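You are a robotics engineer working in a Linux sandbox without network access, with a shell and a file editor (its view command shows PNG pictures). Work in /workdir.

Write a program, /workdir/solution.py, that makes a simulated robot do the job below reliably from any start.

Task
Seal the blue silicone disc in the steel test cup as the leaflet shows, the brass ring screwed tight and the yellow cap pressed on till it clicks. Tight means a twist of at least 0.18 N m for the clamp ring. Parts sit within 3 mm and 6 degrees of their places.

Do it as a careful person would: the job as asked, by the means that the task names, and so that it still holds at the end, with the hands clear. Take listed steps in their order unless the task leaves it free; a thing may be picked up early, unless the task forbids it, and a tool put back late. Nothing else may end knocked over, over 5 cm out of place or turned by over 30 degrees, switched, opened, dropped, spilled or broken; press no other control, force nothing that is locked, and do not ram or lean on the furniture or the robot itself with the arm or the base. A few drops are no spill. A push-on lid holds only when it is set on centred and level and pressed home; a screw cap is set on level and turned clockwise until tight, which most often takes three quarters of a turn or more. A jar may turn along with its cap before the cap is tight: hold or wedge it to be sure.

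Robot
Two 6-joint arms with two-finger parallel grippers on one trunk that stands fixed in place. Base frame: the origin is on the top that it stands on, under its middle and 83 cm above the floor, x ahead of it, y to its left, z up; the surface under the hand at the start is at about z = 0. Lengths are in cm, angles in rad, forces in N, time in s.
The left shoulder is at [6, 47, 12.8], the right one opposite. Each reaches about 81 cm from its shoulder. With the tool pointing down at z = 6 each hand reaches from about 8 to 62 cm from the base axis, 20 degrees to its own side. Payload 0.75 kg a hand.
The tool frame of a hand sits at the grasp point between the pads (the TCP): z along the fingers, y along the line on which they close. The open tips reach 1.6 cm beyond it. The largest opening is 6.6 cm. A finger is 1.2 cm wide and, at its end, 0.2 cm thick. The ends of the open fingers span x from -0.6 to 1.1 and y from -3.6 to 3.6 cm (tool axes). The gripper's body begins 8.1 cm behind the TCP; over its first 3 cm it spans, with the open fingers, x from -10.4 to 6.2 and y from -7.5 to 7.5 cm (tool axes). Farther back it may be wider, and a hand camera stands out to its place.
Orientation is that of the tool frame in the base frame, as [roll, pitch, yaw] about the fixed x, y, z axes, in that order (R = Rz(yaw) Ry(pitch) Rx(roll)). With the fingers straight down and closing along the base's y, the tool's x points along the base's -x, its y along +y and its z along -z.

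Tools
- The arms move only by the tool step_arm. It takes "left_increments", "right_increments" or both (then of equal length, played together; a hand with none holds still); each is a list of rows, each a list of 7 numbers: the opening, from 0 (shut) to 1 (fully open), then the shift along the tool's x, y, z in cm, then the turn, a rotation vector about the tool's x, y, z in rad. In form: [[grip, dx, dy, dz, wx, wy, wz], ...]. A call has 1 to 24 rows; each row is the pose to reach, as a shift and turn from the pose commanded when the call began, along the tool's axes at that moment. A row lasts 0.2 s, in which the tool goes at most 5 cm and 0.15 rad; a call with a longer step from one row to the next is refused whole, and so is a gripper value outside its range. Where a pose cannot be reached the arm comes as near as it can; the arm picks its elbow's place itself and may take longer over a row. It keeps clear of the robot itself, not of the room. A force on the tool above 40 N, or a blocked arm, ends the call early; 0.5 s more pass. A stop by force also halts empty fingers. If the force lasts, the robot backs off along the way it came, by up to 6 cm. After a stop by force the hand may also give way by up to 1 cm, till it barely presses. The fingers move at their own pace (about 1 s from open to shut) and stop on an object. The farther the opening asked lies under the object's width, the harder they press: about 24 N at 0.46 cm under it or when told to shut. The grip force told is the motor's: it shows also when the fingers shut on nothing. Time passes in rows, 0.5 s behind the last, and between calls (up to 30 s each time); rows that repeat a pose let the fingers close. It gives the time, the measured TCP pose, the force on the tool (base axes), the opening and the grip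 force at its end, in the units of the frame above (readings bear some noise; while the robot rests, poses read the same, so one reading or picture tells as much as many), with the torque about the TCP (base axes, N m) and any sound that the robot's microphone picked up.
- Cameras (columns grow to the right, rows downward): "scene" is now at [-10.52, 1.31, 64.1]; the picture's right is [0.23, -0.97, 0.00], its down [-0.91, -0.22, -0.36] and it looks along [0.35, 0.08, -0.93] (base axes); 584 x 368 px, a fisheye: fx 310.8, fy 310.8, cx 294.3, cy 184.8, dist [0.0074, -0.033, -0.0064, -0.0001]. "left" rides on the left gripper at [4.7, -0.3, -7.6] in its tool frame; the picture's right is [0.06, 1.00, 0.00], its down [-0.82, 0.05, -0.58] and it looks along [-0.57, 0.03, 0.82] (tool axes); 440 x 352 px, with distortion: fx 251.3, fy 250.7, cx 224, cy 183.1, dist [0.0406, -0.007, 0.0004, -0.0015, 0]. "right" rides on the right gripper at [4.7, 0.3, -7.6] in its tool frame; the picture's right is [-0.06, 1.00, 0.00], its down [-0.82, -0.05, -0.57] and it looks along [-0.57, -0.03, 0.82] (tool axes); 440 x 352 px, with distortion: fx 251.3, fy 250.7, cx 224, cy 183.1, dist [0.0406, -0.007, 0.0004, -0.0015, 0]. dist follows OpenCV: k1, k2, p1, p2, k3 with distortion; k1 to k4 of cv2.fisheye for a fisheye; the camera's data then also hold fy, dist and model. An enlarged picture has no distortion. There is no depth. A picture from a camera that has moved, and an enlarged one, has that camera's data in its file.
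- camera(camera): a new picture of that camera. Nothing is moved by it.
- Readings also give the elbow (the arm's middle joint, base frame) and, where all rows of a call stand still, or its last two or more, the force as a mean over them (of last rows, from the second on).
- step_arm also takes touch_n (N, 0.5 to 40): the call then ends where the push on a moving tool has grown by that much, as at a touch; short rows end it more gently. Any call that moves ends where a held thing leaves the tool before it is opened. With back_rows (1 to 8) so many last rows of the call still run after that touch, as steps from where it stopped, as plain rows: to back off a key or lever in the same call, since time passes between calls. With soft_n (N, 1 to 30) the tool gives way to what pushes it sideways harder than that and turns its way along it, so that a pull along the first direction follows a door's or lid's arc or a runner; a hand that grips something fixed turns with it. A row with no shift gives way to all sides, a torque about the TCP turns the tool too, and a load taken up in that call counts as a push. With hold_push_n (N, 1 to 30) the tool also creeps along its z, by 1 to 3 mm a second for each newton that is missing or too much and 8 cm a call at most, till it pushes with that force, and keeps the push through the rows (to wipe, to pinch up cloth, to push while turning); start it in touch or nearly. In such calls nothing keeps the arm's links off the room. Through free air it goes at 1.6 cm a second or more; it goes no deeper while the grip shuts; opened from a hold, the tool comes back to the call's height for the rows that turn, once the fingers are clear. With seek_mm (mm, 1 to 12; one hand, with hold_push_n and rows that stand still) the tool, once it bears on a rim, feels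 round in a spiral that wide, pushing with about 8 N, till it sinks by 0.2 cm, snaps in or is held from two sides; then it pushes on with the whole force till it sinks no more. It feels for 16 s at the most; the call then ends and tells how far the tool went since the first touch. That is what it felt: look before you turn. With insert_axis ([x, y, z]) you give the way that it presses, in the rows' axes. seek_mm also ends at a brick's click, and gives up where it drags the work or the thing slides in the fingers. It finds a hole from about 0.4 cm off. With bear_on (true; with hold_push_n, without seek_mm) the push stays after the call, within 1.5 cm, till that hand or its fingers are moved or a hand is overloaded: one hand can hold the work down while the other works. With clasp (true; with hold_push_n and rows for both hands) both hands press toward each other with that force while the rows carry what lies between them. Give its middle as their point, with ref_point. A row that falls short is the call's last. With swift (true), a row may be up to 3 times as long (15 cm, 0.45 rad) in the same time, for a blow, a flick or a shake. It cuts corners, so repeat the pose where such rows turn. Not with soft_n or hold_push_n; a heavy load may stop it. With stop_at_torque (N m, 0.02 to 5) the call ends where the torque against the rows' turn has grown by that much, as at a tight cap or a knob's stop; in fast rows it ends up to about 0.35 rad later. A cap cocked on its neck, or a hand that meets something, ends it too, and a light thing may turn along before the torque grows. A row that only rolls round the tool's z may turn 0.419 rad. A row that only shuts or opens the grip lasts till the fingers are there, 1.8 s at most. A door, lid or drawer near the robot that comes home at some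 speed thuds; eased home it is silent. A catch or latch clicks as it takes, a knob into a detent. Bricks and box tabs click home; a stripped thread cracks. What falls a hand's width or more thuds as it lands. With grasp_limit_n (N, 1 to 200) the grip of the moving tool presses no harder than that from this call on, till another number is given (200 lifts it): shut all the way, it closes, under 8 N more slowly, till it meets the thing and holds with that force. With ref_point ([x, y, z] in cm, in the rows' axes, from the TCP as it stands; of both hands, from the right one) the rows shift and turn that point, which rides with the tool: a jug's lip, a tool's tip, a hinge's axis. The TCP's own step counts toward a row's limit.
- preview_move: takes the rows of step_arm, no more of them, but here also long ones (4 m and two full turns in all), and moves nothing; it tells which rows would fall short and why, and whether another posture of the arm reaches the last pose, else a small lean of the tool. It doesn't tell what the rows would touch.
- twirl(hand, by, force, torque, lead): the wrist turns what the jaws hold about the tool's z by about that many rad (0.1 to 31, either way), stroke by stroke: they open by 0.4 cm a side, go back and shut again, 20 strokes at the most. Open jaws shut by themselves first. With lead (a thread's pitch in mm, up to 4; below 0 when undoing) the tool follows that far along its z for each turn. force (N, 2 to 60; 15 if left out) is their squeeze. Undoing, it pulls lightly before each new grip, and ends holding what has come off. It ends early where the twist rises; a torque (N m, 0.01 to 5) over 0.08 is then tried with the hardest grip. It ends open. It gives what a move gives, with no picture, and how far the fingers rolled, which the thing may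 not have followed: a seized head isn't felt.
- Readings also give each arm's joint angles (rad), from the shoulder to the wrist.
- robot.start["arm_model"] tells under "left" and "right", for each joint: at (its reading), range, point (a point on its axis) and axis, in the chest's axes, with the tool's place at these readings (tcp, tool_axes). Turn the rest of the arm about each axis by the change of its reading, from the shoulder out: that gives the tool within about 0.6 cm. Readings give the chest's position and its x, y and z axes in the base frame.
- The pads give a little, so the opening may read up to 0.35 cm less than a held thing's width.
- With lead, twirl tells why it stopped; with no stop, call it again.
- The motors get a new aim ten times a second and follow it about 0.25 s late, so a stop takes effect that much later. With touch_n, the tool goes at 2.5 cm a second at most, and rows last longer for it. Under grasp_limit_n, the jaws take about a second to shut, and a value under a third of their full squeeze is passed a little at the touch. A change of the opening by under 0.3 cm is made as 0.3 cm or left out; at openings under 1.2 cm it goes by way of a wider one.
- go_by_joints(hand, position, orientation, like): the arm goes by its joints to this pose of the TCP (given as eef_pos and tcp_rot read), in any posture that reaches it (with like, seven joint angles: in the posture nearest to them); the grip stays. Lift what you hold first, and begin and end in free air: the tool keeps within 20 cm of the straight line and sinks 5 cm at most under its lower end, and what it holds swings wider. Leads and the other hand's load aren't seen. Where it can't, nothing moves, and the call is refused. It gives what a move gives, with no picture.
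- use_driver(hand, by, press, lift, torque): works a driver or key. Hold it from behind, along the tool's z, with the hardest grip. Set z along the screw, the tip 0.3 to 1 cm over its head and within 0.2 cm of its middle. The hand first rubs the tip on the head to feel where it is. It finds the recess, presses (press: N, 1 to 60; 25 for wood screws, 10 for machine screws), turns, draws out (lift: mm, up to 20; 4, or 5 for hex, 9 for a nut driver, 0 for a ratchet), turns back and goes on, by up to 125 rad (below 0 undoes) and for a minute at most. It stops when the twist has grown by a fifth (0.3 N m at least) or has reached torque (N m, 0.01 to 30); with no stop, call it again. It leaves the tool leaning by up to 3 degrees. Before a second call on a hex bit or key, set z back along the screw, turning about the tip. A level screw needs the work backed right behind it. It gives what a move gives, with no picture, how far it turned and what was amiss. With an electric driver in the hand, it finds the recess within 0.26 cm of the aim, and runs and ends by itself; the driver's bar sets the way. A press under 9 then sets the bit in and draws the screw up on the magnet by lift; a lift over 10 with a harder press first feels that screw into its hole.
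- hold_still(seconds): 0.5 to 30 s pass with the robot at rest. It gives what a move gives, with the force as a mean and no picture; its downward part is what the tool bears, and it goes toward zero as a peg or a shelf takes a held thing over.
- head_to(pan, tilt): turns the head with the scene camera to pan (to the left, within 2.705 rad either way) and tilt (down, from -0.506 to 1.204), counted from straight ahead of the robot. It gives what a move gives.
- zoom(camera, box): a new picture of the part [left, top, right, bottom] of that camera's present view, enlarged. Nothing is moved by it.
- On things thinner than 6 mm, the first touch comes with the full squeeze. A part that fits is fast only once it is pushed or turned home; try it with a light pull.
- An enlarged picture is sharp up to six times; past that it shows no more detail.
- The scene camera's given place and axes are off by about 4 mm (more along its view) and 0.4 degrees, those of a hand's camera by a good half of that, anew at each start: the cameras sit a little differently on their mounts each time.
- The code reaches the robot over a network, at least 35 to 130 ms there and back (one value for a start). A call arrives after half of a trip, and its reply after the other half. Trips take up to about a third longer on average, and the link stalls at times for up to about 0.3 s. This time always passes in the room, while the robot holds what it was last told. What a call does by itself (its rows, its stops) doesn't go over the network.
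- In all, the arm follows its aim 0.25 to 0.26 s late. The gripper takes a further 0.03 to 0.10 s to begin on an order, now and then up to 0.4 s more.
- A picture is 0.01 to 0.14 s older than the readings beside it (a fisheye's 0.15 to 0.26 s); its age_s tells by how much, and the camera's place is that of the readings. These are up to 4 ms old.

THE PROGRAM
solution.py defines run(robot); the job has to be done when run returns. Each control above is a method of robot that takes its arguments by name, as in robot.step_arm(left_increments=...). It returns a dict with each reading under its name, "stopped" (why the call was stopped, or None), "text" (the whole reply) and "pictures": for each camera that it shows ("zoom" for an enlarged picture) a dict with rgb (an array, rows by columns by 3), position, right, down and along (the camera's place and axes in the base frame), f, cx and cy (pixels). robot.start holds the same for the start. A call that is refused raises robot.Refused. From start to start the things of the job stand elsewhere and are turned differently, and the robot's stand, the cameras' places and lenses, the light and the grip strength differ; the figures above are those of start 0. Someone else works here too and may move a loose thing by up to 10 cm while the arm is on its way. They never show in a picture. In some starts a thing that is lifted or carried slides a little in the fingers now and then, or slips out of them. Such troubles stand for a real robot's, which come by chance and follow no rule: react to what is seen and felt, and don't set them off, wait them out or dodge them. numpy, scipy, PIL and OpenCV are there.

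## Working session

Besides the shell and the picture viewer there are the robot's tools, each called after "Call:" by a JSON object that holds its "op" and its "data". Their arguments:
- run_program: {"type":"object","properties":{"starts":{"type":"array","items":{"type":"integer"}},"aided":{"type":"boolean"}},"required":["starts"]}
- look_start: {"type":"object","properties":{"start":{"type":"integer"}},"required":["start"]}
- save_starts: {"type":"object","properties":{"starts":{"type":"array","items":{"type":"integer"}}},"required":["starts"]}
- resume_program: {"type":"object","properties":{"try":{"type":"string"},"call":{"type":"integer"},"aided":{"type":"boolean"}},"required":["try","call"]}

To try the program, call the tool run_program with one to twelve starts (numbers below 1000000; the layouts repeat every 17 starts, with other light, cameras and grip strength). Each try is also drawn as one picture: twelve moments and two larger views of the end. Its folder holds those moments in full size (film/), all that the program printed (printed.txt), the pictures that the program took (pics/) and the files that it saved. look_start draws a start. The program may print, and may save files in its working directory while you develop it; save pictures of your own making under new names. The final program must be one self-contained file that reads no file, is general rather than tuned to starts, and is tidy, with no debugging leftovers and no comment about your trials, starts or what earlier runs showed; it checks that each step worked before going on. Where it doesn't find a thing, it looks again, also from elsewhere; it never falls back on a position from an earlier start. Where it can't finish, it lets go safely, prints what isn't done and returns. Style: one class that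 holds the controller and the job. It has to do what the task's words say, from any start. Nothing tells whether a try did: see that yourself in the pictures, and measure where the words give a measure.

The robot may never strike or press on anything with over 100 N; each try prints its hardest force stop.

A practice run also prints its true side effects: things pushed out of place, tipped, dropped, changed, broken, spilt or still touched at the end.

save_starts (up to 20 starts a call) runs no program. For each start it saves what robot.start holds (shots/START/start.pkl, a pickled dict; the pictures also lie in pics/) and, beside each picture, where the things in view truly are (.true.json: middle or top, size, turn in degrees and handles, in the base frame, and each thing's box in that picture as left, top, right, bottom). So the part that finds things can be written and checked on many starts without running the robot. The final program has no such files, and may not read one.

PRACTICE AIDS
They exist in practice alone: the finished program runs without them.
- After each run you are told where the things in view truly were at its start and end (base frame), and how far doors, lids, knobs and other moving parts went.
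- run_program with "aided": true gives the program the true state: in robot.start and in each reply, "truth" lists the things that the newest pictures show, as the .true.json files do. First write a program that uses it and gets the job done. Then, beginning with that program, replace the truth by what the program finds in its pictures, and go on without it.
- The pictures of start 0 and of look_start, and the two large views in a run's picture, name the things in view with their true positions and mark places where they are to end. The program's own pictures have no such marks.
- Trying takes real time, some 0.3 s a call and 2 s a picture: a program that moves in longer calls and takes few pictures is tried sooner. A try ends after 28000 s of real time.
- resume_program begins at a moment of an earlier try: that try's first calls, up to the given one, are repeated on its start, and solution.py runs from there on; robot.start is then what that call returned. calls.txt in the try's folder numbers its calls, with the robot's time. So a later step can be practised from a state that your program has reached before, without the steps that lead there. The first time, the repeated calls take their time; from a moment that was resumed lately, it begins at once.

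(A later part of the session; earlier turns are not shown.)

View /workdir/pics/a.png

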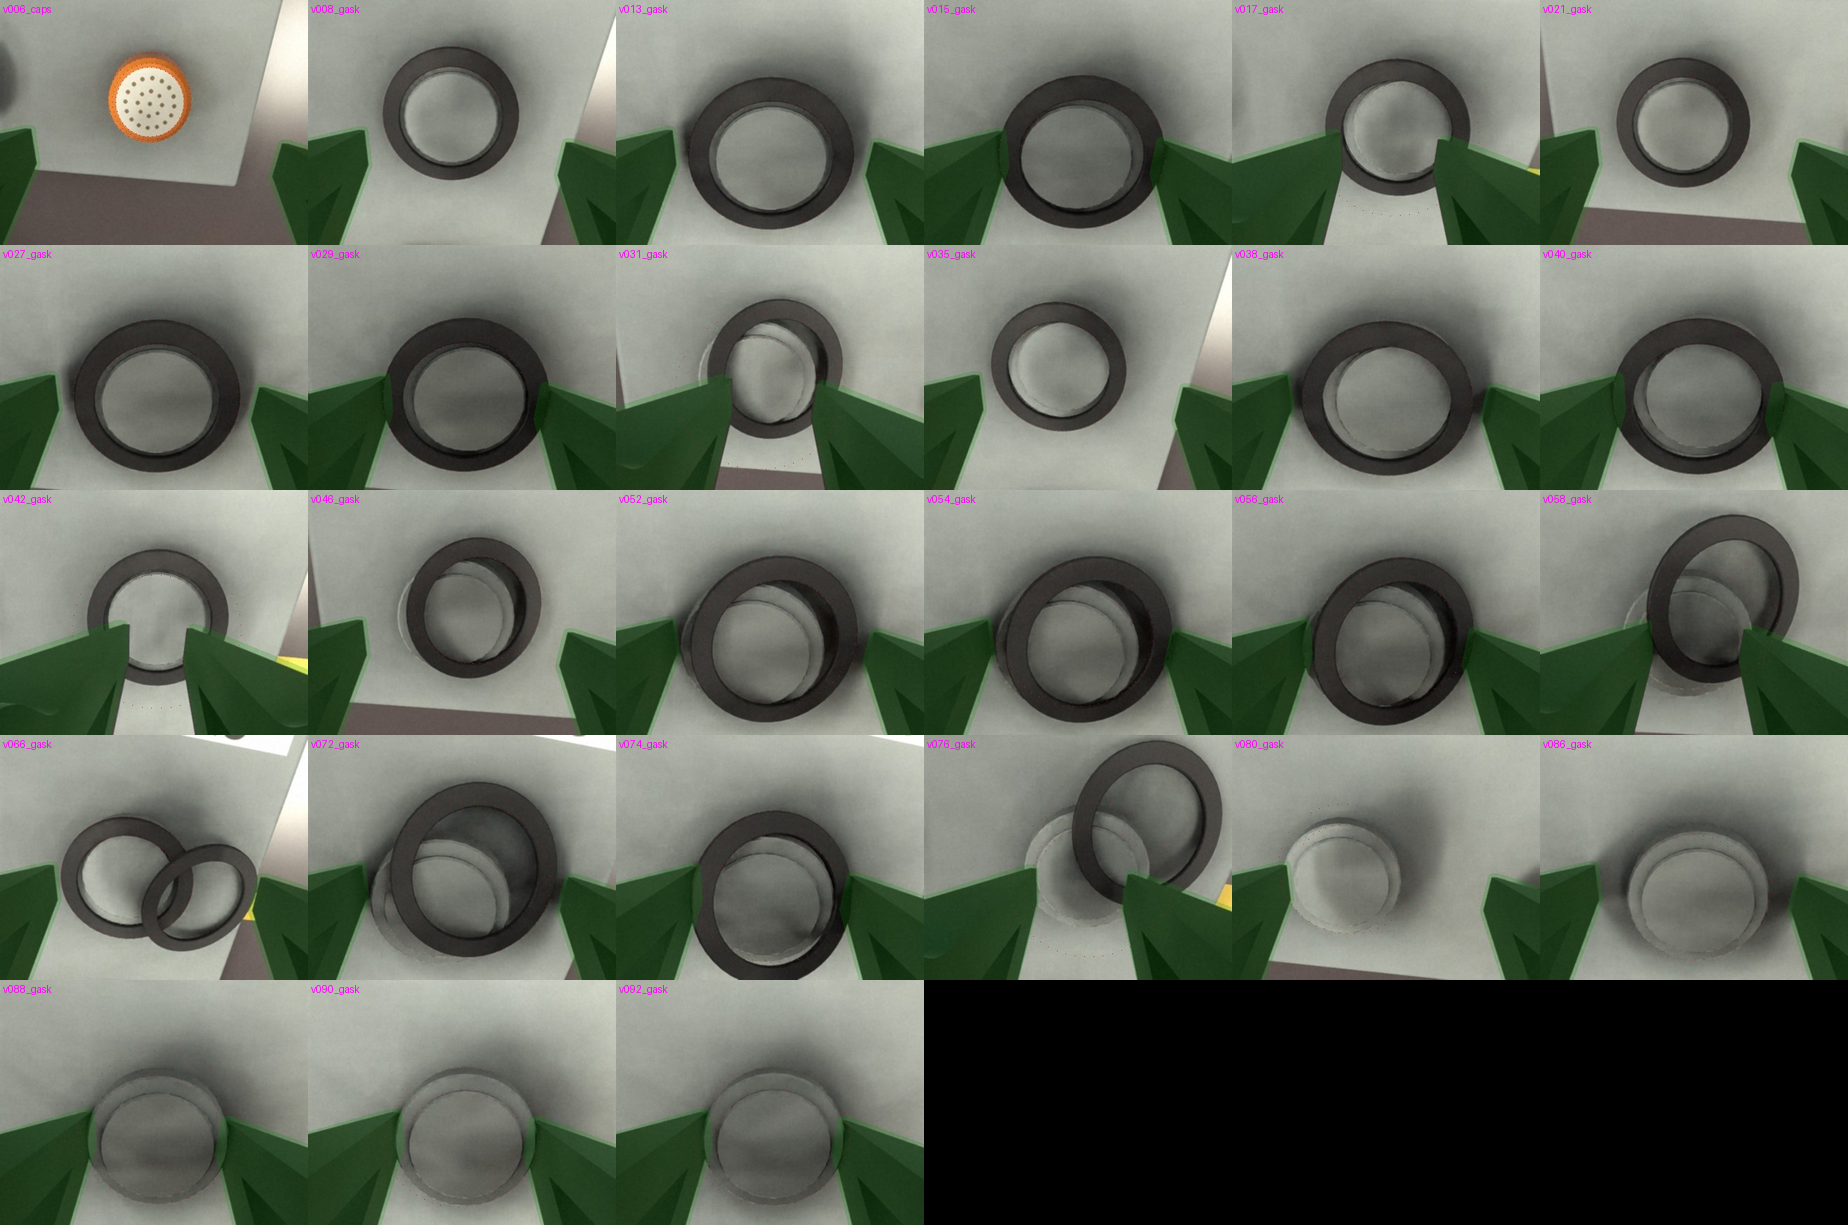

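```bash
cd /workdir && cat mk.sh && wc -l src/* && cat src/00_head.py src/10_motion.py
```

```text
#!/bin/bash
# mk.sh exp.py : development build
cd /workdir; cat src/[0-8]*.py src/90_dev.py $1 > solution.py; python3 -m py_compile solution.py
   86 src/00_head.py
  138 src/10_motion.py
  199 src/20_vision.py
   86 src/30_skills.py
   22 src/90_dev.py
  531 total
from types import SimpleNamespace

import cv2
import numpy as np
from scipy.optimize import least_squares
from scipy.spatial.transform import Rotation

HANDS = ("left", "right")
JOINTS = [0, 1, 3, 4, 5, 6]
UP = np.array([0.0, 0.0, 1.0])
DOWN = np.diag([-1.0, 1.0, -1.0])
FRICTION = np.array([6.0, 16.0, 14.0, 5.0, 5.0, 5.5]) * 1e-3
STROKE = 6.6
TIP = np.array([0.6, 0.0, 1.6])
# A finger's outline in the tool frame, y counted from half the opening.
FINGER = np.array([[1.41, 0.86, 0.0], [1.11, 0.14, 1.6], [1.11, -0.02, 1.6], [0.12, -0.03, 1.57], [-0.63, 0.18, -0.5]])

# The circular edges of each part: radius, height from the part's top, and the side that they are on:
# outer (1) or inner (-1), doubled for an edge that shows only where it is the part's outline.
EDGES = {
    "cup": [(2.36, 0, 1), (2.26, 0, -1), (2.145, -0.155, -1), (2.6, -1.39, 1), (2.7, -1.51, 1),
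            (2.145, -1.1, -1), (1.69, -1.1, -1), (1.6, -1.215, -1)],
    "capsule": [(1.22, 0, 1), (1.35, 0, 1), (1.5, -0.18, 1), (1.5, -1.9, 1)],
    "gasket": [(2.1, 0, 2), (1.59, 0, -2), (2.1, -0.2, 1)],
    "disc": [(2.1, 0, 1)],
    "slip ring": [(2.1, -0.07, 1), (1.585, -0.07, -1), (2.1, -0.63, 1)],
    "clamp ring": [(1.63, 0, -1), (1.85, 0, 1), (1.945, -0.146, 1), (1.945, -0.8, 1), (2.8, -0.8, 1)],
    "cap": [(2.2, 0, 1), (2.3, -0.13, 1), (2.3, -1.19, 1)],
}
# Width and height; how far under its top the fingertips take it, and how hard (N).
PARTS = {name: SimpleNamespace(width=w, height=h, depth=d, force=f) for name, (w, h, d, f) in {
    "cup": (5.4, 4.4, 2.2, 15.0),
    "capsule": (3.0, 2.0, 0.75, 6.0),
    "gasket": (4.2, 0.2, 0.32, 3.0),
    "disc": (4.2, 0.2, 0.32, 3.0),
    "slip ring": (4.2, 0.7, 0.45, 6.0),
    "clamp ring": (5.8, 2.3, 1.8, 15.0),
    "cap": (4.6, 1.2, 0.7, 8.0),
}.items()}


def turn(vector):
    return cv2.Rodrigues(np.array(vector, float))[0]


def turn_of(matrix):
    return Rotation.from_matrix(matrix).as_rotvec()


def unit(vector):
    return vector / np.linalg.norm(vector, axis=-1, keepdims=True)


def tilt_to(normal):
    """The shortest turn that takes the vertical to this direction."""
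    return turn(np.array([-normal[1], normal[0], 0.0]) / np.sinc(np.arccos(min(normal[2], 1.0)) / np.pi))


def project(view, points):
    local = (points - view.place) @ view.axes.T
    return view.middle + view.f * local[..., :2] / local[..., 2:]


def sample(image, pixels):
    pixels = np.asarray(pixels, np.float32)
    flat = pixels.reshape(-1, pixels.shape[-2], 2)
    values = cv2.remap(image, flat[..., 0], flat[..., 1], cv2.INTER_LINEAR, borderMode=cv2.BORDER_REPLICATE)
    return values.reshape(pixels.shape[:-1] + image.shape[2:])


class Job:
    def __init__(self, robot):
        self.robot = robot
        self.state = robot.start
        self.model = robot.start["arm_model"]
        self.chest = np.array(robot.start["chest position"], float)
        self.grip = {h: 1.0 for h in HANDS}
        self.aim = {h: self.pose(h) for h in HANDS}
        # per joint: the middle and the half width of its dead band, and their covariance
        self.band = {h: np.stack([np.zeros(6), FRICTION], 1) for h in HANDS}
        self.band_cov = {h: np.array([np.diag([1e-4, (w / 3) ** 2]) for w in FRICTION]) for h in HANDS}
        # the turn from the tool's axes as read to its true axes
        self.lean = {h: np.eye(3) for h in HANDS}
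        self.mount = {h: self.camera_mount(h) for h in HANDS}
        self.held = {h: None for h in HANDS}

    # ------------------------------------------------------------ kinematics

    def call(self, name, **arguments):
        reply = getattr(self.robot, name)(**arguments)
        if "left_eef_pos" in reply:
            self.state = reply
        return reply

    def pose(self, hand):
        """The tool's place and axes as the motors tell them."""
        return (np.array(self.state[hand + "_eef_pos"], float),
                Rotation.from_euler("xyz", self.state[hand + "_tcp_rot"]).as_matrix())

    def forward(self, hand, q):
        """Tool place, tool axes and Jacobian at these joint angles."""
        model = self.model[hand]
        rot, shift, axes, points = np.eye(3), self.chest.copy(), [], []
        for angle, j in zip(q, JOINTS):
            axis, point = unit(np.array(model["axis"][j])), np.array(model["point"][j])
            axes.append(rot @ axis)
            points.append(rot @ point + shift)
            step = cv2.Rodrigues(axis * (angle - model["at"][j]))[0]
            shift, rot = rot @ (point - step @ point) + shift, rot @ step
        place = rot @ model["tcp"] + shift
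        jacobian = np.vstack([np.cross(axes, place - np.array(points)).T, np.array(axes).T])
        return place, rot @ np.array(model["tool_axes"]).T, jacobian

    def inverse(self, hand, place, rot, q):
        """Joint angles near q for a tool pose, or None where it is out of reach."""
        limits = np.array(self.model[hand]["range"])[JOINTS]
        q = np.array(q, float)
        for _ in range(40):
            at, axes, jacobian = self.forward(hand, q)
            change = np.linalg.lstsq(jacobian, np.r_[place - at, turn_of(rot @ axes.T)], rcond=None)[0]
            size = np.abs(change).max()
            if size < 1e-5:
                return q
            q = np.clip(q + change * min(1.0, 0.3 / size), limits[:, 0], limits[:, 1])
        return None

    def joints(self, hand):
        """Joint angles, refined by the tool's pose since both readings are rounded."""
        q = np.array(self.state[hand + "_joint angles"])[JOINTS]
        place, rot = self.pose(hand)
        at, axes, jacobian = self.forward(hand, q)
        weight = np.array([200.0] * 3 + [1500.0] * 3)
        miss = np.r_[place - at, turn_of(rot @ axes.T)] * weight
        system = np.vstack([jacobian * weight[:, None], 1500.0 * np.eye(6)])
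        return q + np.linalg.lstsq(system, np.r_[miss, np.zeros(6)], rcond=None)[0]

    # ---------------------------------------------------------------- motion

    def send(self, hand, poses, grips=None, **options):
        """Command a list of tool poses, one to a row."""
        grips = [self.grip[hand]] * len(poses) if grips is None else grips
        for first in range(0, len(poses), 24):
            place, rot = self.aim[hand]
            part = list(zip(poses[first:first + 24], grips[first:first + 24]))
            rows = [[float(v) for v in (grip, *(rot.T @ (p - place)), *turn_of(rot.T @ r))]
                    for (p, r), grip in part]
            reply = self.call("step_arm", **{hand + "_increments": rows}, **options)
            self.aim[hand], self.grip[hand] = part[-1]
            if reply["stopped"]:
                self.lost_aim(hand)
                break
        return reply

    def lost_aim(self, hand):
        """After a stop or a built-in routine the commanded pose is known only roughly."""
        self.aim[hand] = self.forward(hand, self.joints(hand) - self.band[hand][:, 0])[:2]
        self.band_cov[hand][:, 0, 0] += 4e-4

    def path(self, hand, place, rot, pace):
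        """Joint angles along the straight way to a pose, easing in and out."""
        q = self.joints(hand)
        start, axes = self.forward(hand, q)[:2]
        swing = turn_of(rot @ axes.T)
        count = int(np.ceil(1.5 * max(np.linalg.norm(place - start) / pace, np.linalg.norm(swing) / 0.12, 0.1)))
        angles = [q]
        for share in np.arange(1, count + 1) / count:
            share = share * share * (3 - 2 * share)
            q = self.inverse(hand, start + share * (place - start), turn(share * swing) @ axes, q)
            if q is None:
                return None
            angles.append(q)
        return np.array(angles)

    def follow(self, hand, angles, least=4e-4, **options):
        """Drive the joints along a path, leading each by its dead band, then relax them."""
        middle, width = self.band[hand].T
        sense, aims = np.zeros(6), []
        reached = angles[0].copy()
        for q in angles[1:]:
            moving = np.abs(q - reached) > least
            sense = np.where(moving, np.sign(q - reached), sense)
            reached = np.where(moving, q, reached)
            aims.append(q - middle + sense * width)
        rest = angles[-1] - middle
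        rows = np.array(aims + [aims[-1]] * 2 + [rest] * 2)
        poses = [self.forward(hand, q)[:2] for q in rows]
        reply = self.send(hand, self.thin(self.aim[hand], poses), **options)
        if not reply["stopped"]:
            self.learn(hand, self.joints(hand) - aims[-1], sense, np.abs(angles[-1] - angles[0]).max())
        return reply

    @staticmethod
    def thin(start, poses):
        """Split steps that are too long for one row."""
        result = []
        for place, rot in poses:
            swing = turn_of(rot @ start[1].T)
            count = int(max(np.linalg.norm(place - start[0]) / 4.8, np.linalg.norm(swing) / 0.145)) + 1
            result += [(start[0] + (place - start[0]) * k / count, turn(swing * k / count) @ start[1])
                       for k in range(1, count + 1)]
            start = place, rot
        return result

    def learn(self, hand, lag, sense, travel):
        """Kalman update of each joint's dead band from how far it trailed its command."""
        for j in range(6):
            cov = self.band_cov[hand][j]
            cov += np.diag([(0.02 * travel) ** 2 + 3e-7, (0.005 * travel) ** 2 + 1e-7])
            if sense[j]:
                row = np.array([1.0, -sense[j]])
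                gain = cov @ row / (row @ cov @ row + 6e-7)
                self.band[hand][j] += gain * (lag[j] - row @ self.band[hand][j])
                cov -= np.outer(gain, row @ cov)
        self.band[hand][:, 1] = np.clip(self.band[hand][:, 1], 0.3 * FRICTION, 2.5 * FRICTION)

    def move(self, hand, place, rot, pace=3.0, **options):
        angles = self.path(hand, np.asarray(place, float), rot, pace)
        return self.follow(hand, angles, **options)

    def nudge(self, hand, shift):
        """A small shift by the first three joints alone, which leaves the wrist at rest."""
        q = self.joints(hand)
        change = np.linalg.solve(self.forward(hand, q)[2][:3, :3], shift)
        return self.follow(hand, np.array([q, q + np.r_[change, 0, 0, 0]]))
```

```bash
cd /workdir && cat src/20_vision.py src/30_skills.py src/90_dev.py
```

```text
    # ---------------------------------------------------------------- vision

    def camera_mount(self, hand):
        """A hand camera in its tool's frame, with the part of its view that shows the work."""
        picture = self.robot.start["pictures"][hand]
        place, rot = self.pose(hand)
        mount = SimpleNamespace(place=rot.T @ (np.array(picture["position"]) - place), f=picture["f"],
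                                axes=np.array([picture[k] for k in ("right", "down", "along")]) @ rot,
                                middle=np.array([picture["cx"], picture["cy"]]), quality=0.0)
        half = picture["f"] * np.array([0.45, 0.36])
        middle = project(mount, TIP + [0.0, 0.0, 2.0])
        mount.box = [int(round(v)) for v in (*(middle - half), *(middle + half))]
        return mount

    @staticmethod
    def prepare(picture, place, axes):
        """A picture with its camera and its field of edge directions (as doubled angles)."""
        rgb = cv2.GaussianBlur(np.asarray(picture["rgb"], np.float32), (0, 0), 0.7)
        tone = np.sqrt(rgb + 8.0)
        soft = cv2.GaussianBlur(tone, (0, 0), 0.7)
        gx, gy = cv2.Sobel(soft, -1, 1, 0, scale=0.125), cv2.Sobel(soft, -1, 0, 1, scale=0.125)
        power = (gx * gx + gy * gy).sum(2)
        floor = 12.0 * np.median(power) + 0.002
        field = np.dstack([(gx * gx - gy * gy).sum(2), (2 * gx * gy).sum(2)]) / (power + floor)[..., None]
        return SimpleNamespace(rgb=rgb, tone=tone, field=field.astype(np.float32), noise=np.sqrt(floor),
                               free=np.ones(rgb.shape[:2], np.uint8), place=place, axes=axes, f=picture["f"],
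                               middle=np.array([picture["cx"], picture["cy"]]))

    @staticmethod
    def rims(edges, view, centre, normal, count=96):
        """Points of a part's edges that face the camera, and their directions, in the part's frame."""
        angle = np.linspace(0, 2 * np.pi, count, endpoint=False)
        radial = np.stack([np.cos(angle), np.sin(angle), 0 * angle], 1)
        eye = (view.place - centre) @ tilt_to(normal)
        points, along = [], []
        for radius, height, side in edges:
            ring, seen = radius * radial + height * UP, np.ones(count, bool)
            if abs(side) > 1:
                seen = side * (radial @ eye - radius) < 0
            for other, above, other_side in edges:
                if other_side * side > 0 and above > height:
                    cut = ring + (eye - ring) * (above - height) / (eye[2] - height)
                    seen &= side * (np.hypot(cut[:, 0], cut[:, 1]) - other) > 0.02
            points.append(ring[seen])
            along.append(np.cross(UP, radial[seen]))
        return np.vstack(points), np.vstack(along)

    @staticmethod
    def trace(view, points, along):
        """Where edge points fall in a picture, their normals there, and which of them can be seen."""
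        pixels = project(view, points)
        way = unit(project(view, points + 0.01 * along) - pixels)
        inside = ((pixels > 3) & (pixels < np.array(view.free.shape[::-1]) - 4)).all(1)
        return pixels, way[:, ::-1] * [1, -1], inside & (sample(view.free, pixels) > 0)

    def match(self, view, points, along, reach):
        """The best shift of these edges across the view, within reach (cm), and its score."""
        pixels, normals, seen = self.trace(view, points, along)
        middle = points.mean(0)
        depth = (middle - view.place) @ view.axes[2]
        span = int(reach * view.f / depth) + 1
        low = np.floor(pixels.min(0)).astype(int) - 1
        spot = np.rint(pixels - low).astype(int)
        template = np.zeros((*(spot.max(0) + 2)[::-1], 2), np.float32)
        doubled = np.stack([normals[:, 0] ** 2 - normals[:, 1] ** 2, 2 * normals[:, 0] * normals[:, 1]], 1)
        np.add.at(template, (spot[:, 1], spot[:, 0]), doubled)
        window = cv2.warpAffine(view.field * view.free[..., None], np.c_[np.eye(2), span - low],
                                tuple(int(n) + 2 * span for n in template.shape[1::-1]))
        _, score, _, best = cv2.minMaxLoc(cv2.matchTemplate(window, template, cv2.TM_CCORR))
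        return score / len(points), (np.array(best) - span) * depth / view.f @ view.axes[:2]

    def find_edges(self, view, points, along, width):
        """The strongest edge within some pixels of each point: its place, normal and whether there is one."""
        pixels, normals, seen = self.trace(view, points, along)
        steps = np.arange(-width - 1, width + 1.01, 0.5)
        across = pixels[:, None] + steps[:, None] * normals[:, None]
        side = (normals[:, ::-1] * [1.5, -1.5])[:, None]
        profile = sum(sample(view.tone, across + k * side) for k in (-1, 0, 1)) / 3
        slope = np.linalg.norm(profile[:, 2:] - profile[:, :-2], axis=2)
        peak = slope[:, 1:-1].argmax(1) + 1
        before, top, after = (slope[np.arange(len(peak)), peak + k] for k in (-1, 0, 1))
        found = seen & (top >= before) & (top >= after) & (top > 0.8 * view.noise)
        offset = steps[1:-1][peak] + 0.25 * (before - after) / (before - 2 * top + after - 1e-9)
        return pixels + offset[:, None] * normals, normals, found, seen

    def refine(self, view, edges, centre, normal, prior, widths=(3.0, 2.0, 1.5)):
        """Fit a part's edges to the picture; prior is a guess and its spreads (cm, cm upward, rad)."""
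        guess = np.r_[prior[0], prior[1][:2]]
        weight = 1.0 / np.array(prior[2])[[0, 0, 1, 2, 2]]
        x = np.r_[centre, normal[:2]]

        def split(x):
            return x[:3], np.r_[x[3:], np.sqrt(max(1 - x[3:] @ x[3:], 0.1))]

        for width in widths:
            points, along = self.rims(edges, view, *split(x))
            rot = tilt_to(split(x)[1])
            spots, normals, found, seen = self.find_edges(view, x[:3] + points @ rot.T, along @ rot.T, width)

            def misses(x):
                pixels = project(view, x[:3] + points[found] @ tilt_to(split(x)[1]).T)
                return ((pixels - spots[found]) * normals[found]).sum(1)

            for _ in range(5):
                miss = misses(x)
                slope = np.stack([misses(x + step) - miss for step in 1e-4 * np.eye(5)], 1) * 1e4
                trust = 0.5 / (1 + (4 * miss / width) ** 2)
                system = slope.T @ (trust[:, None] * slope) + np.diag(weight ** 2)
                x = x - np.linalg.solve(system, slope.T @ (trust * miss) + weight ** 2 * (x - guess))
        centre, normal = split(x)
        good = np.abs(misses(x)) < 0.7
        return SimpleNamespace(centre=centre, normal=normal, quality=good.sum() / max(seen.sum(), 40),
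                               seen=seen.mean(), spread=np.sqrt(np.diag(np.linalg.inv(system))))

    def locate(self, view, edges, centre, normal, spreads):
        """Search for a part round a guess of its top's centre and its axis, then fit it."""
        reach, rise, tilt = 2.5 * np.array(spreads)
        sight = unit(centre - view.place)
        grid = np.arange(-2, 3) * max(tilt / 2.3, 0.05)
        trials = []
        for lean in (unit(normal + [a, b, 0]) for a in grid for b in grid if np.hypot(a, b) <= tilt):
            points, along = (v @ tilt_to(lean).T for v in self.rims(edges, view, centre, lean, 64))
            for step in np.arange(-int(rise / 0.25), int(rise / 0.25) + 1) * 0.25:
                start = centre + step * sight
                score, shift = self.match(view, start + points, along, reach)
                trials.append((score, start + shift, lean))
        trials.sort(key=lambda trial: -trial[0])
        fits = [self.refine(view, edges, start, lean, (centre, normal, spreads))
                for _, start, lean in trials[:3 + len(trials) // 25]]
        return max(fits, key=lambda fit: fit.quality)

    def tool(self, hand):
        """The tool's place and its true axes, as far as they are known."""
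        place, rot = self.pose(hand)
        return place, self.lean[hand] @ rot

    def look(self, hand):
        """An enlarged picture of what lies at and beyond a hand's fingertips."""
        mount = self.mount[hand]
        picture = self.call("zoom", camera=hand, box=mount.box)["pictures"]["zoom"]
        view = self.prepare(picture, None, None)
        self.anchor(hand, view)
        return view

    def anchor(self, hand, view):
        place, rot = self.tool(hand)
        view.place, view.axes = place + rot @ self.mount[hand].place, self.mount[hand].axes @ rot.T

    def fingers(self, hand, opening):
        """The outlines of both fingers in the base frame."""
        place, rot = self.tool(hand)
        return [place + (FINGER + [0, opening / 2, 0]) * [1, side, 1] @ rot.T for side in (-1, 1)]

    def calibrate(self, hand, view):
        """Correct the camera's place on the hand by where it sees the empty fingers."""
        share = np.linspace(0.1, 0.9, 16)[:, None]
        lines = [(f[k], f[k + 1] - f[k]) for f in self.fingers(hand, STROKE * self.grip[hand]) for k in (0, 2, 3)]
        points = np.vstack([start + share * way for start, way in lines])
        along = np.vstack([unit(way) + 0 * share for _, way in lines])
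        sights = np.arange(-0.45, 0.5, 0.15)[:, None] * view.axes[2]
        _, shift = max(((score, sight + shift) for sight in sights
                        for score, shift in [self.match(view, points + sight, along, 0.6)]), key=lambda t: t[0])
        for width in (3.0, 2.0):
            spots, normals, found, seen = self.find_edges(view, points + shift, along, width)
            fit = least_squares(lambda s: np.r_[((project(view, points + s) - spots) * normals).sum(1)[found], s],
                                shift, loss="cauchy", f_scale=0.5)
            shift = fit.x
        quality = np.sum(np.abs(fit.fun[:-3]) < 0.7) / max(seen.sum(), 50)
        if quality > max(0.7, self.mount[hand].quality):
            self.mount[hand].quality = quality
            self.mount[hand].place = self.mount[hand].place - self.tool(hand)[1].T @ shift
            self.anchor(hand, view)
        return quality, shift

    def hide_fingers(self, hand, view):
        for finger in self.fingers(hand, self.state[hand + "_opening"]):
            pixels = project(view, finger)
            far = [pixels[end] + 9 * (pixels[end] - pixels[start]) for start, end in ((3, 4), (1, 0))]
            outline = np.rint(np.vstack([pixels[1:], far])).astype(np.int32)
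            cv2.fillPoly(view.free, [outline], 0)
            cv2.polylines(view.free, [outline], True, 0, 9)

    @staticmethod
    def hide_part(view, name, centre, normal):
        angle = np.linspace(0, 2 * np.pi, 48)
        points = np.vstack([np.c_[r * np.cos(angle), r * np.sin(angle), z + 0 * angle] for r, z, _ in EDGES[name]]
                           + [np.c_[np.cos(angle), np.sin(angle), 0 * angle] * PARTS[name].width / 2 - PARTS[name].height * UP])
        outline = cv2.convexHull(np.rint(project(view, centre + points @ tilt_to(normal).T)).astype(np.int32))
        cv2.fillPoly(view.free, [outline], 0)
        cv2.polylines(view.free, [outline], True, 0, 5)

    def level(self, hand, view, fit):
        """Correct the tool's lean by a part that is known to lie level."""
        change = tilt_to(fit.normal).T
        place = self.pose(hand)[0]
        self.lean[hand] = change @ self.lean[hand]
        fit.centre, fit.normal = place + change @ (fit.centre - place), UP
        self.anchor(hand, view)

    # ---------------------------------------------------------------- skills

    def tip(self, hand):
        place, rot = self.tool(hand)
        return place + rot @ TIP

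    def go(self, hand, tip, rot=DOWN, pace=3.0, **options):
        """Take the fingertips to a place, with the tool's true axes as given."""
        return self.move(hand, tip - rot @ TIP, self.lean[hand].T @ rot, pace, **options)

    def settle(self, hand, tip, sideways, upward, tries=6):
        """Nudge the fingertips till the readings put them at a place."""
        for _ in range(tries):
            miss = tip - self.tip(hand)
            if np.hypot(*miss[:2]) < sideways and abs(miss[2]) < upward:
                return True
            self.nudge(hand, miss)
        return False

    def jaws(self, hand, opening, force=200.0, rows=3):
        self.send(hand, [self.aim[hand]] * rows, [float(np.clip(opening / STROKE, 0, 1))] * rows, grasp_limit_n=force)

    def see(self, hand, name, centre, normal, spreads, edges=None):
        view = self.look(hand)
        if self.held[hand] is None and self.mount[hand].quality < 0.95:
            print("  calibrate", self.calibrate(hand, view))
        self.hide_fingers(hand, view)
        fit = self.locate(view, edges or EDGES[name], centre, normal, spreads)
        self.show(view, name, fit, hand)
        return view, fit

    def pick(self, hand, name, guess):
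        part = PARTS[name]
        self.grip[hand] = min((part.width + 1.2) / STROKE, 1.0)
        self.go(hand, guess + 4.0 * UP)
        view, fit = self.see(hand, name, guess, UP, (0.7, 0.4, 0.015))
        self.go(hand, fit.centre + 0.8 * UP, pace=1.5)
        view, fit = self.see(hand, name, fit.centre, UP, (0.2, 0.15, 0.015))
        self.go(hand, fit.centre - part.depth * UP, pace=0.7)
        for _ in range(4):
            self.settle(hand, fit.centre - part.depth * UP, 0.12, 0.06)
            view, fit = self.see(hand, name, fit.centre, UP, (0.15, 0.1, 0.015))
            miss = fit.centre - part.depth * UP - self.tip(hand)
            if np.hypot(*miss[:2]) < 0.15 and abs(miss[2]) < 0.08:
                break
        self.jaws(hand, 0.0, part.force, 8)
        print("  shut", self.state[hand + "_opening"], self.state[hand + "_finger_force"])
        place, rot = self.tool(hand)
        self.held[hand] = SimpleNamespace(name=name, centre=rot.T @ (fit.centre - place) * [1, 0, 1], normal=rot.T @ fit.normal)
        self.see_held(hand)
        self.go(hand, self.tip(hand) + 3.0 * UP, pace=1.0)
        self.see_held(hand)

    def see_held(self, hand, spreads=(0.1, 0.1, 0.04)):
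        held = self.held[hand]
        place, rot = self.tool(hand)
        view, fit = self.see(hand, held.name, place + rot @ held.centre, rot @ held.normal, spreads)
        held.centre, held.normal = rot.T @ (fit.centre - place), rot.T @ fit.normal
        return view, fit

    def insert(self, hand, cup):
        name = self.held[hand].name
        part = PARTS[name]
        edges = EDGES["cup"][:5]
        high = cup[2] + part.height + 1.5
        self.go(hand, np.r_[self.tip(hand)[:2], high])
        self.go(hand, np.r_[cup[:2], high])
        for gap in (max(part.height - part.depth, 0) + 0.5, 0.15, 0.15, 0.15, 0.15, 0.15):
            view, held = self.see_held(hand)
            self.hide_part(view, name, held.centre, held.normal)
            fit = self.locate(view, edges, cup, UP, (0.15, 0.06, 0.008))
            self.show(view, "cup", fit, hand)
            cup = fit.centre
            miss = np.r_[(cup - held.centre)[:2], cup[2] + gap - self.tip(hand)[2]]
            print("  miss", miss)
            if gap < 0.2 and np.hypot(*miss[:2]) < 0.06 and abs(miss[2]) < 0.12:
                break
            goal = self.tip(hand) + miss
            if abs(miss[2]) > 0.3:
                self.go(hand, goal, pace=0.7)
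            self.settle(hand, goal, 0.05, 0.1)
        self.jaws(hand, part.width + 0.7, part.force, 5)
        self.held[hand] = None
        self.go(hand, cup + 3.0 * UP, pace=1.5)
        return self.see(hand, "cup", cup, UP, (0.2, 0.1, 0.01), edges)[1].centre


import pickle
np.set_printoptions(suppress=True,precision=2,linewidth=200)
class Dev(Job):
    def __init__(s,robot):
        s.log=[]; s.n=0; s.truth={}
        super().__init__(robot); s.note(robot.start,'start',{})
    def note(s,r,name,kw):
        for t in r.get('truth',[]) or []: s.truth[t['name']]=t
        s.log.append(dict(n=s.n,name=name,kw=kw,cmd=dict(s.aim),r={k:v for k,v in r.items() if k!='pictures'},pics={c:{k:v for k,v in p.items() if k!='rgb'} for c,p in r.get('pictures',{}).items()}))
    def call(s,name,**kw):
        r=super().call(name,**kw); s.n+=1; s.note(r,name,kw)
        if r.get('stopped'): print(s.n,'STOPPED',r['stopped'])
        return r
    def save(s): pickle.dump(s.log,open('log.pkl','wb'))
    def show(s,view,name,fit,hand):
        p,R=s.tool(hand)
        print(s.n,f'{s.state["time"]:.0f}s',name,'in tool-TIP',R.T@(fit.centre-p)-TIP,'tilt',np.degrees(fit.normal[:2]),'q %.2f seen %.2f'%(fit.quality,fit.seen),'at',fit.centre)
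        im=np.clip(view.rgb,0,255).astype(np.uint8); im[view.free==0]=im[view.free==0]*0.8+[0,30,0]
        P,_=s.rims(EDGES[name],view,fit.centre,fit.normal,48)
        for u,w in project(view,fit.centre+P@tilt_to(fit.normal).T): cv2.circle(im,(int(round(u)),int(round(w))),0,(255,0,0),-1)
        cv2.imwrite(f'v{s.n:03d}_{name[:4]}.jpg',im[...,::-1],[1,90])
```

```bash
cd /workdir && cat p1.py p2.py && cat off.py && cat tab.py && ls runs
```

```text
def run(robot):
    j=Dev(robot)
    j.call('head_to',pan=0,tilt=1.2)
    j.move('right',[22,-36,25],DOWN); j.move('left',[22,34,25],DOWN)
    T=j.call('camera',camera='scene')['truth']
    top=lambda n,k=0:[np.r_[t['centre'][:2],t['foot_top_z'][1]] for t in T if t['name']==n][k]
    h='left'; cup=top('test cup')
    j.go(h,cup+8*UP); j.go(h,cup+4*UP)
    v,f=j.see(h,'cup',cup,UP,(.8,.4,.05)); j.level(h,v,f)
    j.go(h,f.centre+3*UP)
    v,f=j.see(h,'cup',f.centre,UP,(.3,.2,.015)); j.level(h,v,f); off=f.centre-cup; cup=f.centre
    for name,g in(('capsule',top('desiccant capsule')),('gasket',top('flat gasket')),('disc',top('silicone disc')),('gasket',top('flat gasket',1))):
        j.go(h,np.r_[g[:2],8]); j.pick(h,name,g+off); cup=j.insert(h,cup)
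    j.save()
def run(robot):
    j=Dev(robot)
    j.call('head_to',pan=0,tilt=1.2)
    j.move('right',[22,-36,25],DOWN); j.move('left',[22,34,25],DOWN)
    T=j.call('camera',camera='scene')['truth']
    top=lambda n,k=0:[np.r_[t['centre'][:2],t['foot_top_z'][1]] for t in T if t['name']==n][k]
    h='left'; cup=top('desiccant capsule')
    j.go(h,cup+4*UP)
    v,f=j.see(h,'capsule',cup,UP,(.8,.4,.05)); j.level(h,v,f); off=f.centre-cup
    for k,force,depth,mode in((0,4,.6,'j2'),(1,4,.6,'fast'),(0,8,.6,'fast'),(1,8,.6,'j2'),(0,2,.6,'j2'),(1,20,.6,'j2')):
        print('---',force,depth,mode)
        name='gasket'; g=top('flat gasket',k)+off
        j.grip[h]=.8; j.go(h,g+2*UP); v,f=j.see(h,name,g,UP,(.5,.3,.015))
        j.go(h,f.centre-depth*UP,pace=.7); j.settle(h,f.centre-depth*UP,.08,.12,4); v,f=j.see(h,name,f.centre,UP,(.2,.1,.015))
        j.jaws(h,0,force,8); p,R=j.tool(h); t0=j.tip(h)
        j.held[h]=SimpleNamespace(name=name,centre=R.T@(f.centre-p)*[1,0,1],normal=R.T@f.normal)
        j.see_held(h)
        if mode=='j2':
            p,R=j.aim[h]; q=j.inverse(h,p,R,j.joints(h))
            j.send(h,[j.forward(h,q+[0,-d,0,0,0,0])[:2] for d in(.02,.04,.055)])
        else:
            p,R=j.aim[h]; j.send(h,[(p+2.5*UP,R)]*2)
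        print('lift',j.tip(h)-t0,j.state['left_opening'],j.state['left_finger_force']); j.see_held(h,(.15,.2,.05))
        if j.state['left_opening']>3.5:
            j.go(h,t0+[0,0,3]); j.see_held(h); d=j.held[h].centre[2]-1.6; t1=t0+(.3+d+depth)*UP; j.go(h,t1,pace=.7); j.settle(h,t1,.08,.15,3)
        j.jaws(h,5.4); j.held[h]=None; j.go(h,t0+4*UP)
    j.save()
import sys,glob,json,pickle,numpy as np,cv2
from PIL import Image
import vis
src=''.join(open(f).read() for f in sorted(glob.glob('/workdir/src/[0-8]*.py')))
exec(compile(src,'src','exec'))
J=Job.__new__(Job)
def view(f):
    p=vis.load(f); v=J.prepare(p,p['position'],vis.axes(p)); v.raw=p['rgb']; return v
def draw(v,edges,c,n,S=2,col=(255,0,0),im=None):
    if im is None: im=cv2.resize(v.raw,None,fx=S,fy=S,interpolation=cv2.INTER_CUBIC)
    P,_=J.rims(edges,v,c,n)
    for u,w in project(v,c+P@tilt_to(n).T): cv2.circle(im,(int((u+.5)*S),int((w+.5)*S)),1,col,-1)
    return im
def sheet(ims,out='pics/a.png',cols=4):
    h=max(i.shape[0] for i in ims);w=max(i.shape[1] for i in ims); m=np.zeros((h*((len(ims)+cols-1)//cols),w*min(cols,len(ims)),3),np.uint8)
    for k,i in enumerate(ims): m[k//cols*h:k//cols*h+i.shape[0],k%cols*w:k%cols*w+i.shape[1]]=i
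    Image.fromarray(m).save(out)
np.set_printoptions(suppress=True,precision=3,linewidth=200)
import json,pickle
for s in range(17):
    st=pickle.load(open(f'shots/{s}/start.pkl','rb'))
    th={}
    for c in ['scene','left','right']:
        for t in json.load(open(f'shots/{s}/pics/000_{c}.true.json'))['things']:
            th[(t['name'],tuple(t['centre']))]=t
    print('---',s,st['left_eef_pos'],st['right_eef_pos'],st['head pan, tilt'],st['pictures']['scene']['position'],st['chest position'])
    for k in sorted(th):
        t=th[k]; print('   ',t['name'],t['centre'],t['size'],t['yaw'],t['foot_top_z'])
002_start12
003_start12
004_start12
005_start12
006_start12
006_start5
007_start12
008_start12
009_start1
010_start5
011_start12
012_start13
013_start8
014_start13
015_start13
016_start12
```

```bash
cd /workdir && ls runs/016_start12 runs/016_start12/pics | head -100 && cat runs/016_start12/printed.txt | cut -c1-220
```

```text
runs/016_start12:
calls.txt
film
film.png
log.pkl
pics
printed.txt
solution.py
v006_caps.jpg
v008_gask.jpg
v013_gask.jpg
v015_gask.jpg
v017_gask.jpg
v021_gask.jpg
v027_gask.jpg
v029_gask.jpg
v031_gask.jpg
v035_gask.jpg
v038_gask.jpg
v040_gask.jpg
v042_gask.jpg
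v046_gask.jpg
v052_gask.jpg
v054_gask.jpg
v056_gask.jpg
v058_gask.jpg
v066_gask.jpg
v072_gask.jpg
v074_gask.jpg
v076_gask.jpg
v080_gask.jpg
v086_gask.jpg
v088_gask.jpg
v090_gask.jpg
v092_gask.jpg

runs/016_start12/pics:
000_left.json
000_left.png
000_right.json
000_right.png
000_scene.json
000_scene.png
005_scene.json
005_scene.png
007_zoom.json
007_zoom.png
010_zoom.json
010_zoom.png
016_zoom.json
016_zoom.png
018_zoom.json
018_zoom.png
021_zoom.json
021_zoom.png
026_zoom.json
026_zoom.png
034_zoom.json
034_zoom.png
036_zoom.json
036_zoom.png
039_zoom.json
039_zoom.png
044_zoom.json
044_zoom.png
048_zoom.json
048_zoom.png
051_zoom.json
051_zoom.png
053_zoom.json
053_zoom.png
058_zoom.json
058_zoom.png
066_zoom.json
066_zoom.png
069_zoom.json
069_zoom.png
071_zoom.json
071_zoom.png
073_zoom.json
073_zoom.png
084_zoom.json
084_zoom.png
091_zoom.json
091_zoom.png
094_zoom.json
094_zoom.png
096_zoom.json
096_zoom.png
101_zoom.json
101_zoom.png
108_zoom.json
108_zoom.png
110_zoom.json
110_zoom.png
112_zoom.json
112_zoom.png
115_zoom.json
115_zoom.png
  calibrate (np.float64(1.0), array([-0.06,  0.06,  0.63]))
6 13s capsule in tool-TIP [ 0.14 -0.22  3.88] tilt [-3.34  0.19] q 0.86 seen 1.00 at [30.97 19.17  2.49]
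--- 4 0.6 j2
8 17s gasket in tool-TIP [ 0.2  -0.42  1.9 ] tilt [-0.    0.42] q 0.98 seen 1.00 at [22.99 18.81  1.72]
13 25s gasket in tool-TIP [-0.01 -0.06 -0.59] tilt [0.28 0.5 ] q 0.81 seen 1.00 at [22.96 18.81  1.72]
15 28s gasket in tool-TIP [ 0.02  0.02 -0.56] tilt [-0.12  2.14] q 0.88 seen 0.83 at [22.93 18.91  1.71]
16 STOPPED stopped in row 3 (left hand): the held thing left the tool; the commanded pose is now the measured one
lift [ 0.27 -0.49  1.62] 2.82 0.1
17 30s gasket in tool-TIP [ 0.31  0.18 -0.3 ] tilt [-1.94  3.96] q 0.20 seen 0.77 at [22.89 18.59  3.05]
--- 4 0.6 fast
21 37s gasket in tool-TIP [-0.1  -0.4   1.94] tilt [-0.17  0.29] q 0.93 seen 1.00 at [30.54 10.87  1.7 ]
27 47s gasket in tool-TIP [ 0.04 -0.01 -0.57] tilt [0.15 0.24] q 0.82 seen 1.00 at [30.52 10.86  1.74]
29 50s gasket in tool-TIP [ 0.08  0.01 -0.58] tilt [-0.06  1.2 ] q 0.80 seen 0.82 at [30.54 10.78  1.73]
30 STOPPED stopped in row 2 (left hand): the held thing left the tool; the commanded pose is now the measured one
lift [-0.31  0.51  1.93] 2.5 0.0
31 52s gasket in tool-TIP [ 0.17 -0.35 -0.59] tilt [-0.35  0.13] q 0.27 seen 0.74 at [30.15 10.93  3.66]
--- 8 0.6 fast
35 60s gasket in tool-TIP [-0.14 -0.64  2.01] tilt [ 0.38 -0.3 ] q 0.67 seen 1.00 at [23.2  18.62  1.55]
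38 64s gasket in tool-TIP [ 0.01 -0.03 -0.7 ] tilt [ 0.65 -0.47] q 0.53 seen 1.00 at [23.18 18.65  1.59]
40 68s gasket in tool-TIP [ 0.12  0.02 -0.81] tilt [ 1.27 -0.18] q 0.79 seen 0.81 at [23.22 18.62  1.72]
41 STOPPED stopped in row 2 (left hand): the held thing left the tool; the commanded pose is now the measured one
lift [-0.26  0.14  2.03] 1.82 0.0
42 70s gasket in tool-TIP [ 0.34 -0.05 -0.54] tilt [ 0.73 -0.94] q 0.24 seen 0.72 at [22.75 18.7   3.48]
--- 8 0.6 j2
46 77s gasket in tool-TIP [0.09 0.44 2.67] tilt [ 0.17 -0.09] q 0.50 seen 1.00 at [30.4  11.59  0.53]
52 87s gasket in tool-TIP [0.04 0.2  0.24] tilt [-0.26  0.13] q 0.45 seen 1.00 at [30.44 11.52  0.55]
54 94s gasket in tool-TIP [-0.15 -0.1   0.24] tilt [-0.23 -0.58] q 0.34 seen 1.00 at [30.65 11.05  0.53]
lift [0.01 0.06 0.03] 4.38 8.3
56 96s gasket in tool-TIP [-0.01  0.28  0.42] tilt [1.34 3.65] q 0.38 seen 0.93 at [30.52 11.48  0.38]
58 99s gasket in tool-TIP [0.15 0.13 0.55] tilt [5.  1.8] q 0.20 seen 0.80 at [30.06 11.66  1.29]
--- 2 0.6 j2
66 113s gasket in tool-TIP [-0.75 -0.88  1.77] tilt [0.83 0.23] q 0.67 seen 1.00 at [23.87 18.52  1.65]
72 123s gasket in tool-TIP [ 0.16  0.05 -0.5 ] tilt [0.92 0.21] q 0.24 seen 1.00 at [23.54 18.64  1.39]
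74 130s gasket in tool-TIP [-0.02  0.07 -0.51] tilt [0.43 0.04] q 0.37 seen 0.82 at [23.79 18.64  1.41]
lift [ 0.24 -0.49  1.53] 2.56 0.1
76 132s gasket in tool-TIP [ 0.16  0.24 -0.42] tilt [-1.62  2.26] q 0.15 seen 0.72 at [23.85 18.33  2.84]
--- 20 0.6 j2
80 139s gasket in tool-TIP [-0.4  -1.27  1.57] tilt [ 0.26 -0.07] q 0.30 seen 0.91 at [31.01 10.04  1.25]
86 149s gasket in tool-TIP [-0.02 -0.17 -0.39] tilt [-0.01  0.01] q 0.25 seen 1.00 at [31.11  9.69  1.24]
88 152s gasket in tool-TIP [ 0.06  0.04 -0.38] tilt [-0.5   0.08] q 0.31 seen 0.78 at [31.01  9.93  1.23]
lift [ 0.15 -0.16  1.44] 3.55 19.1
90 154s gasket in tool-TIP [-0.34 -0.01 -0.16] tilt [1.8  6.77] q 0.49 seen 0.81 at [31.56  9.72  2.46]
92 156s gasket in tool-TIP [-0.33  0.   -0.13] tilt [4.03 2.84] q 0.45 seen 0.80 at [31.1  10.29  3.24]
```

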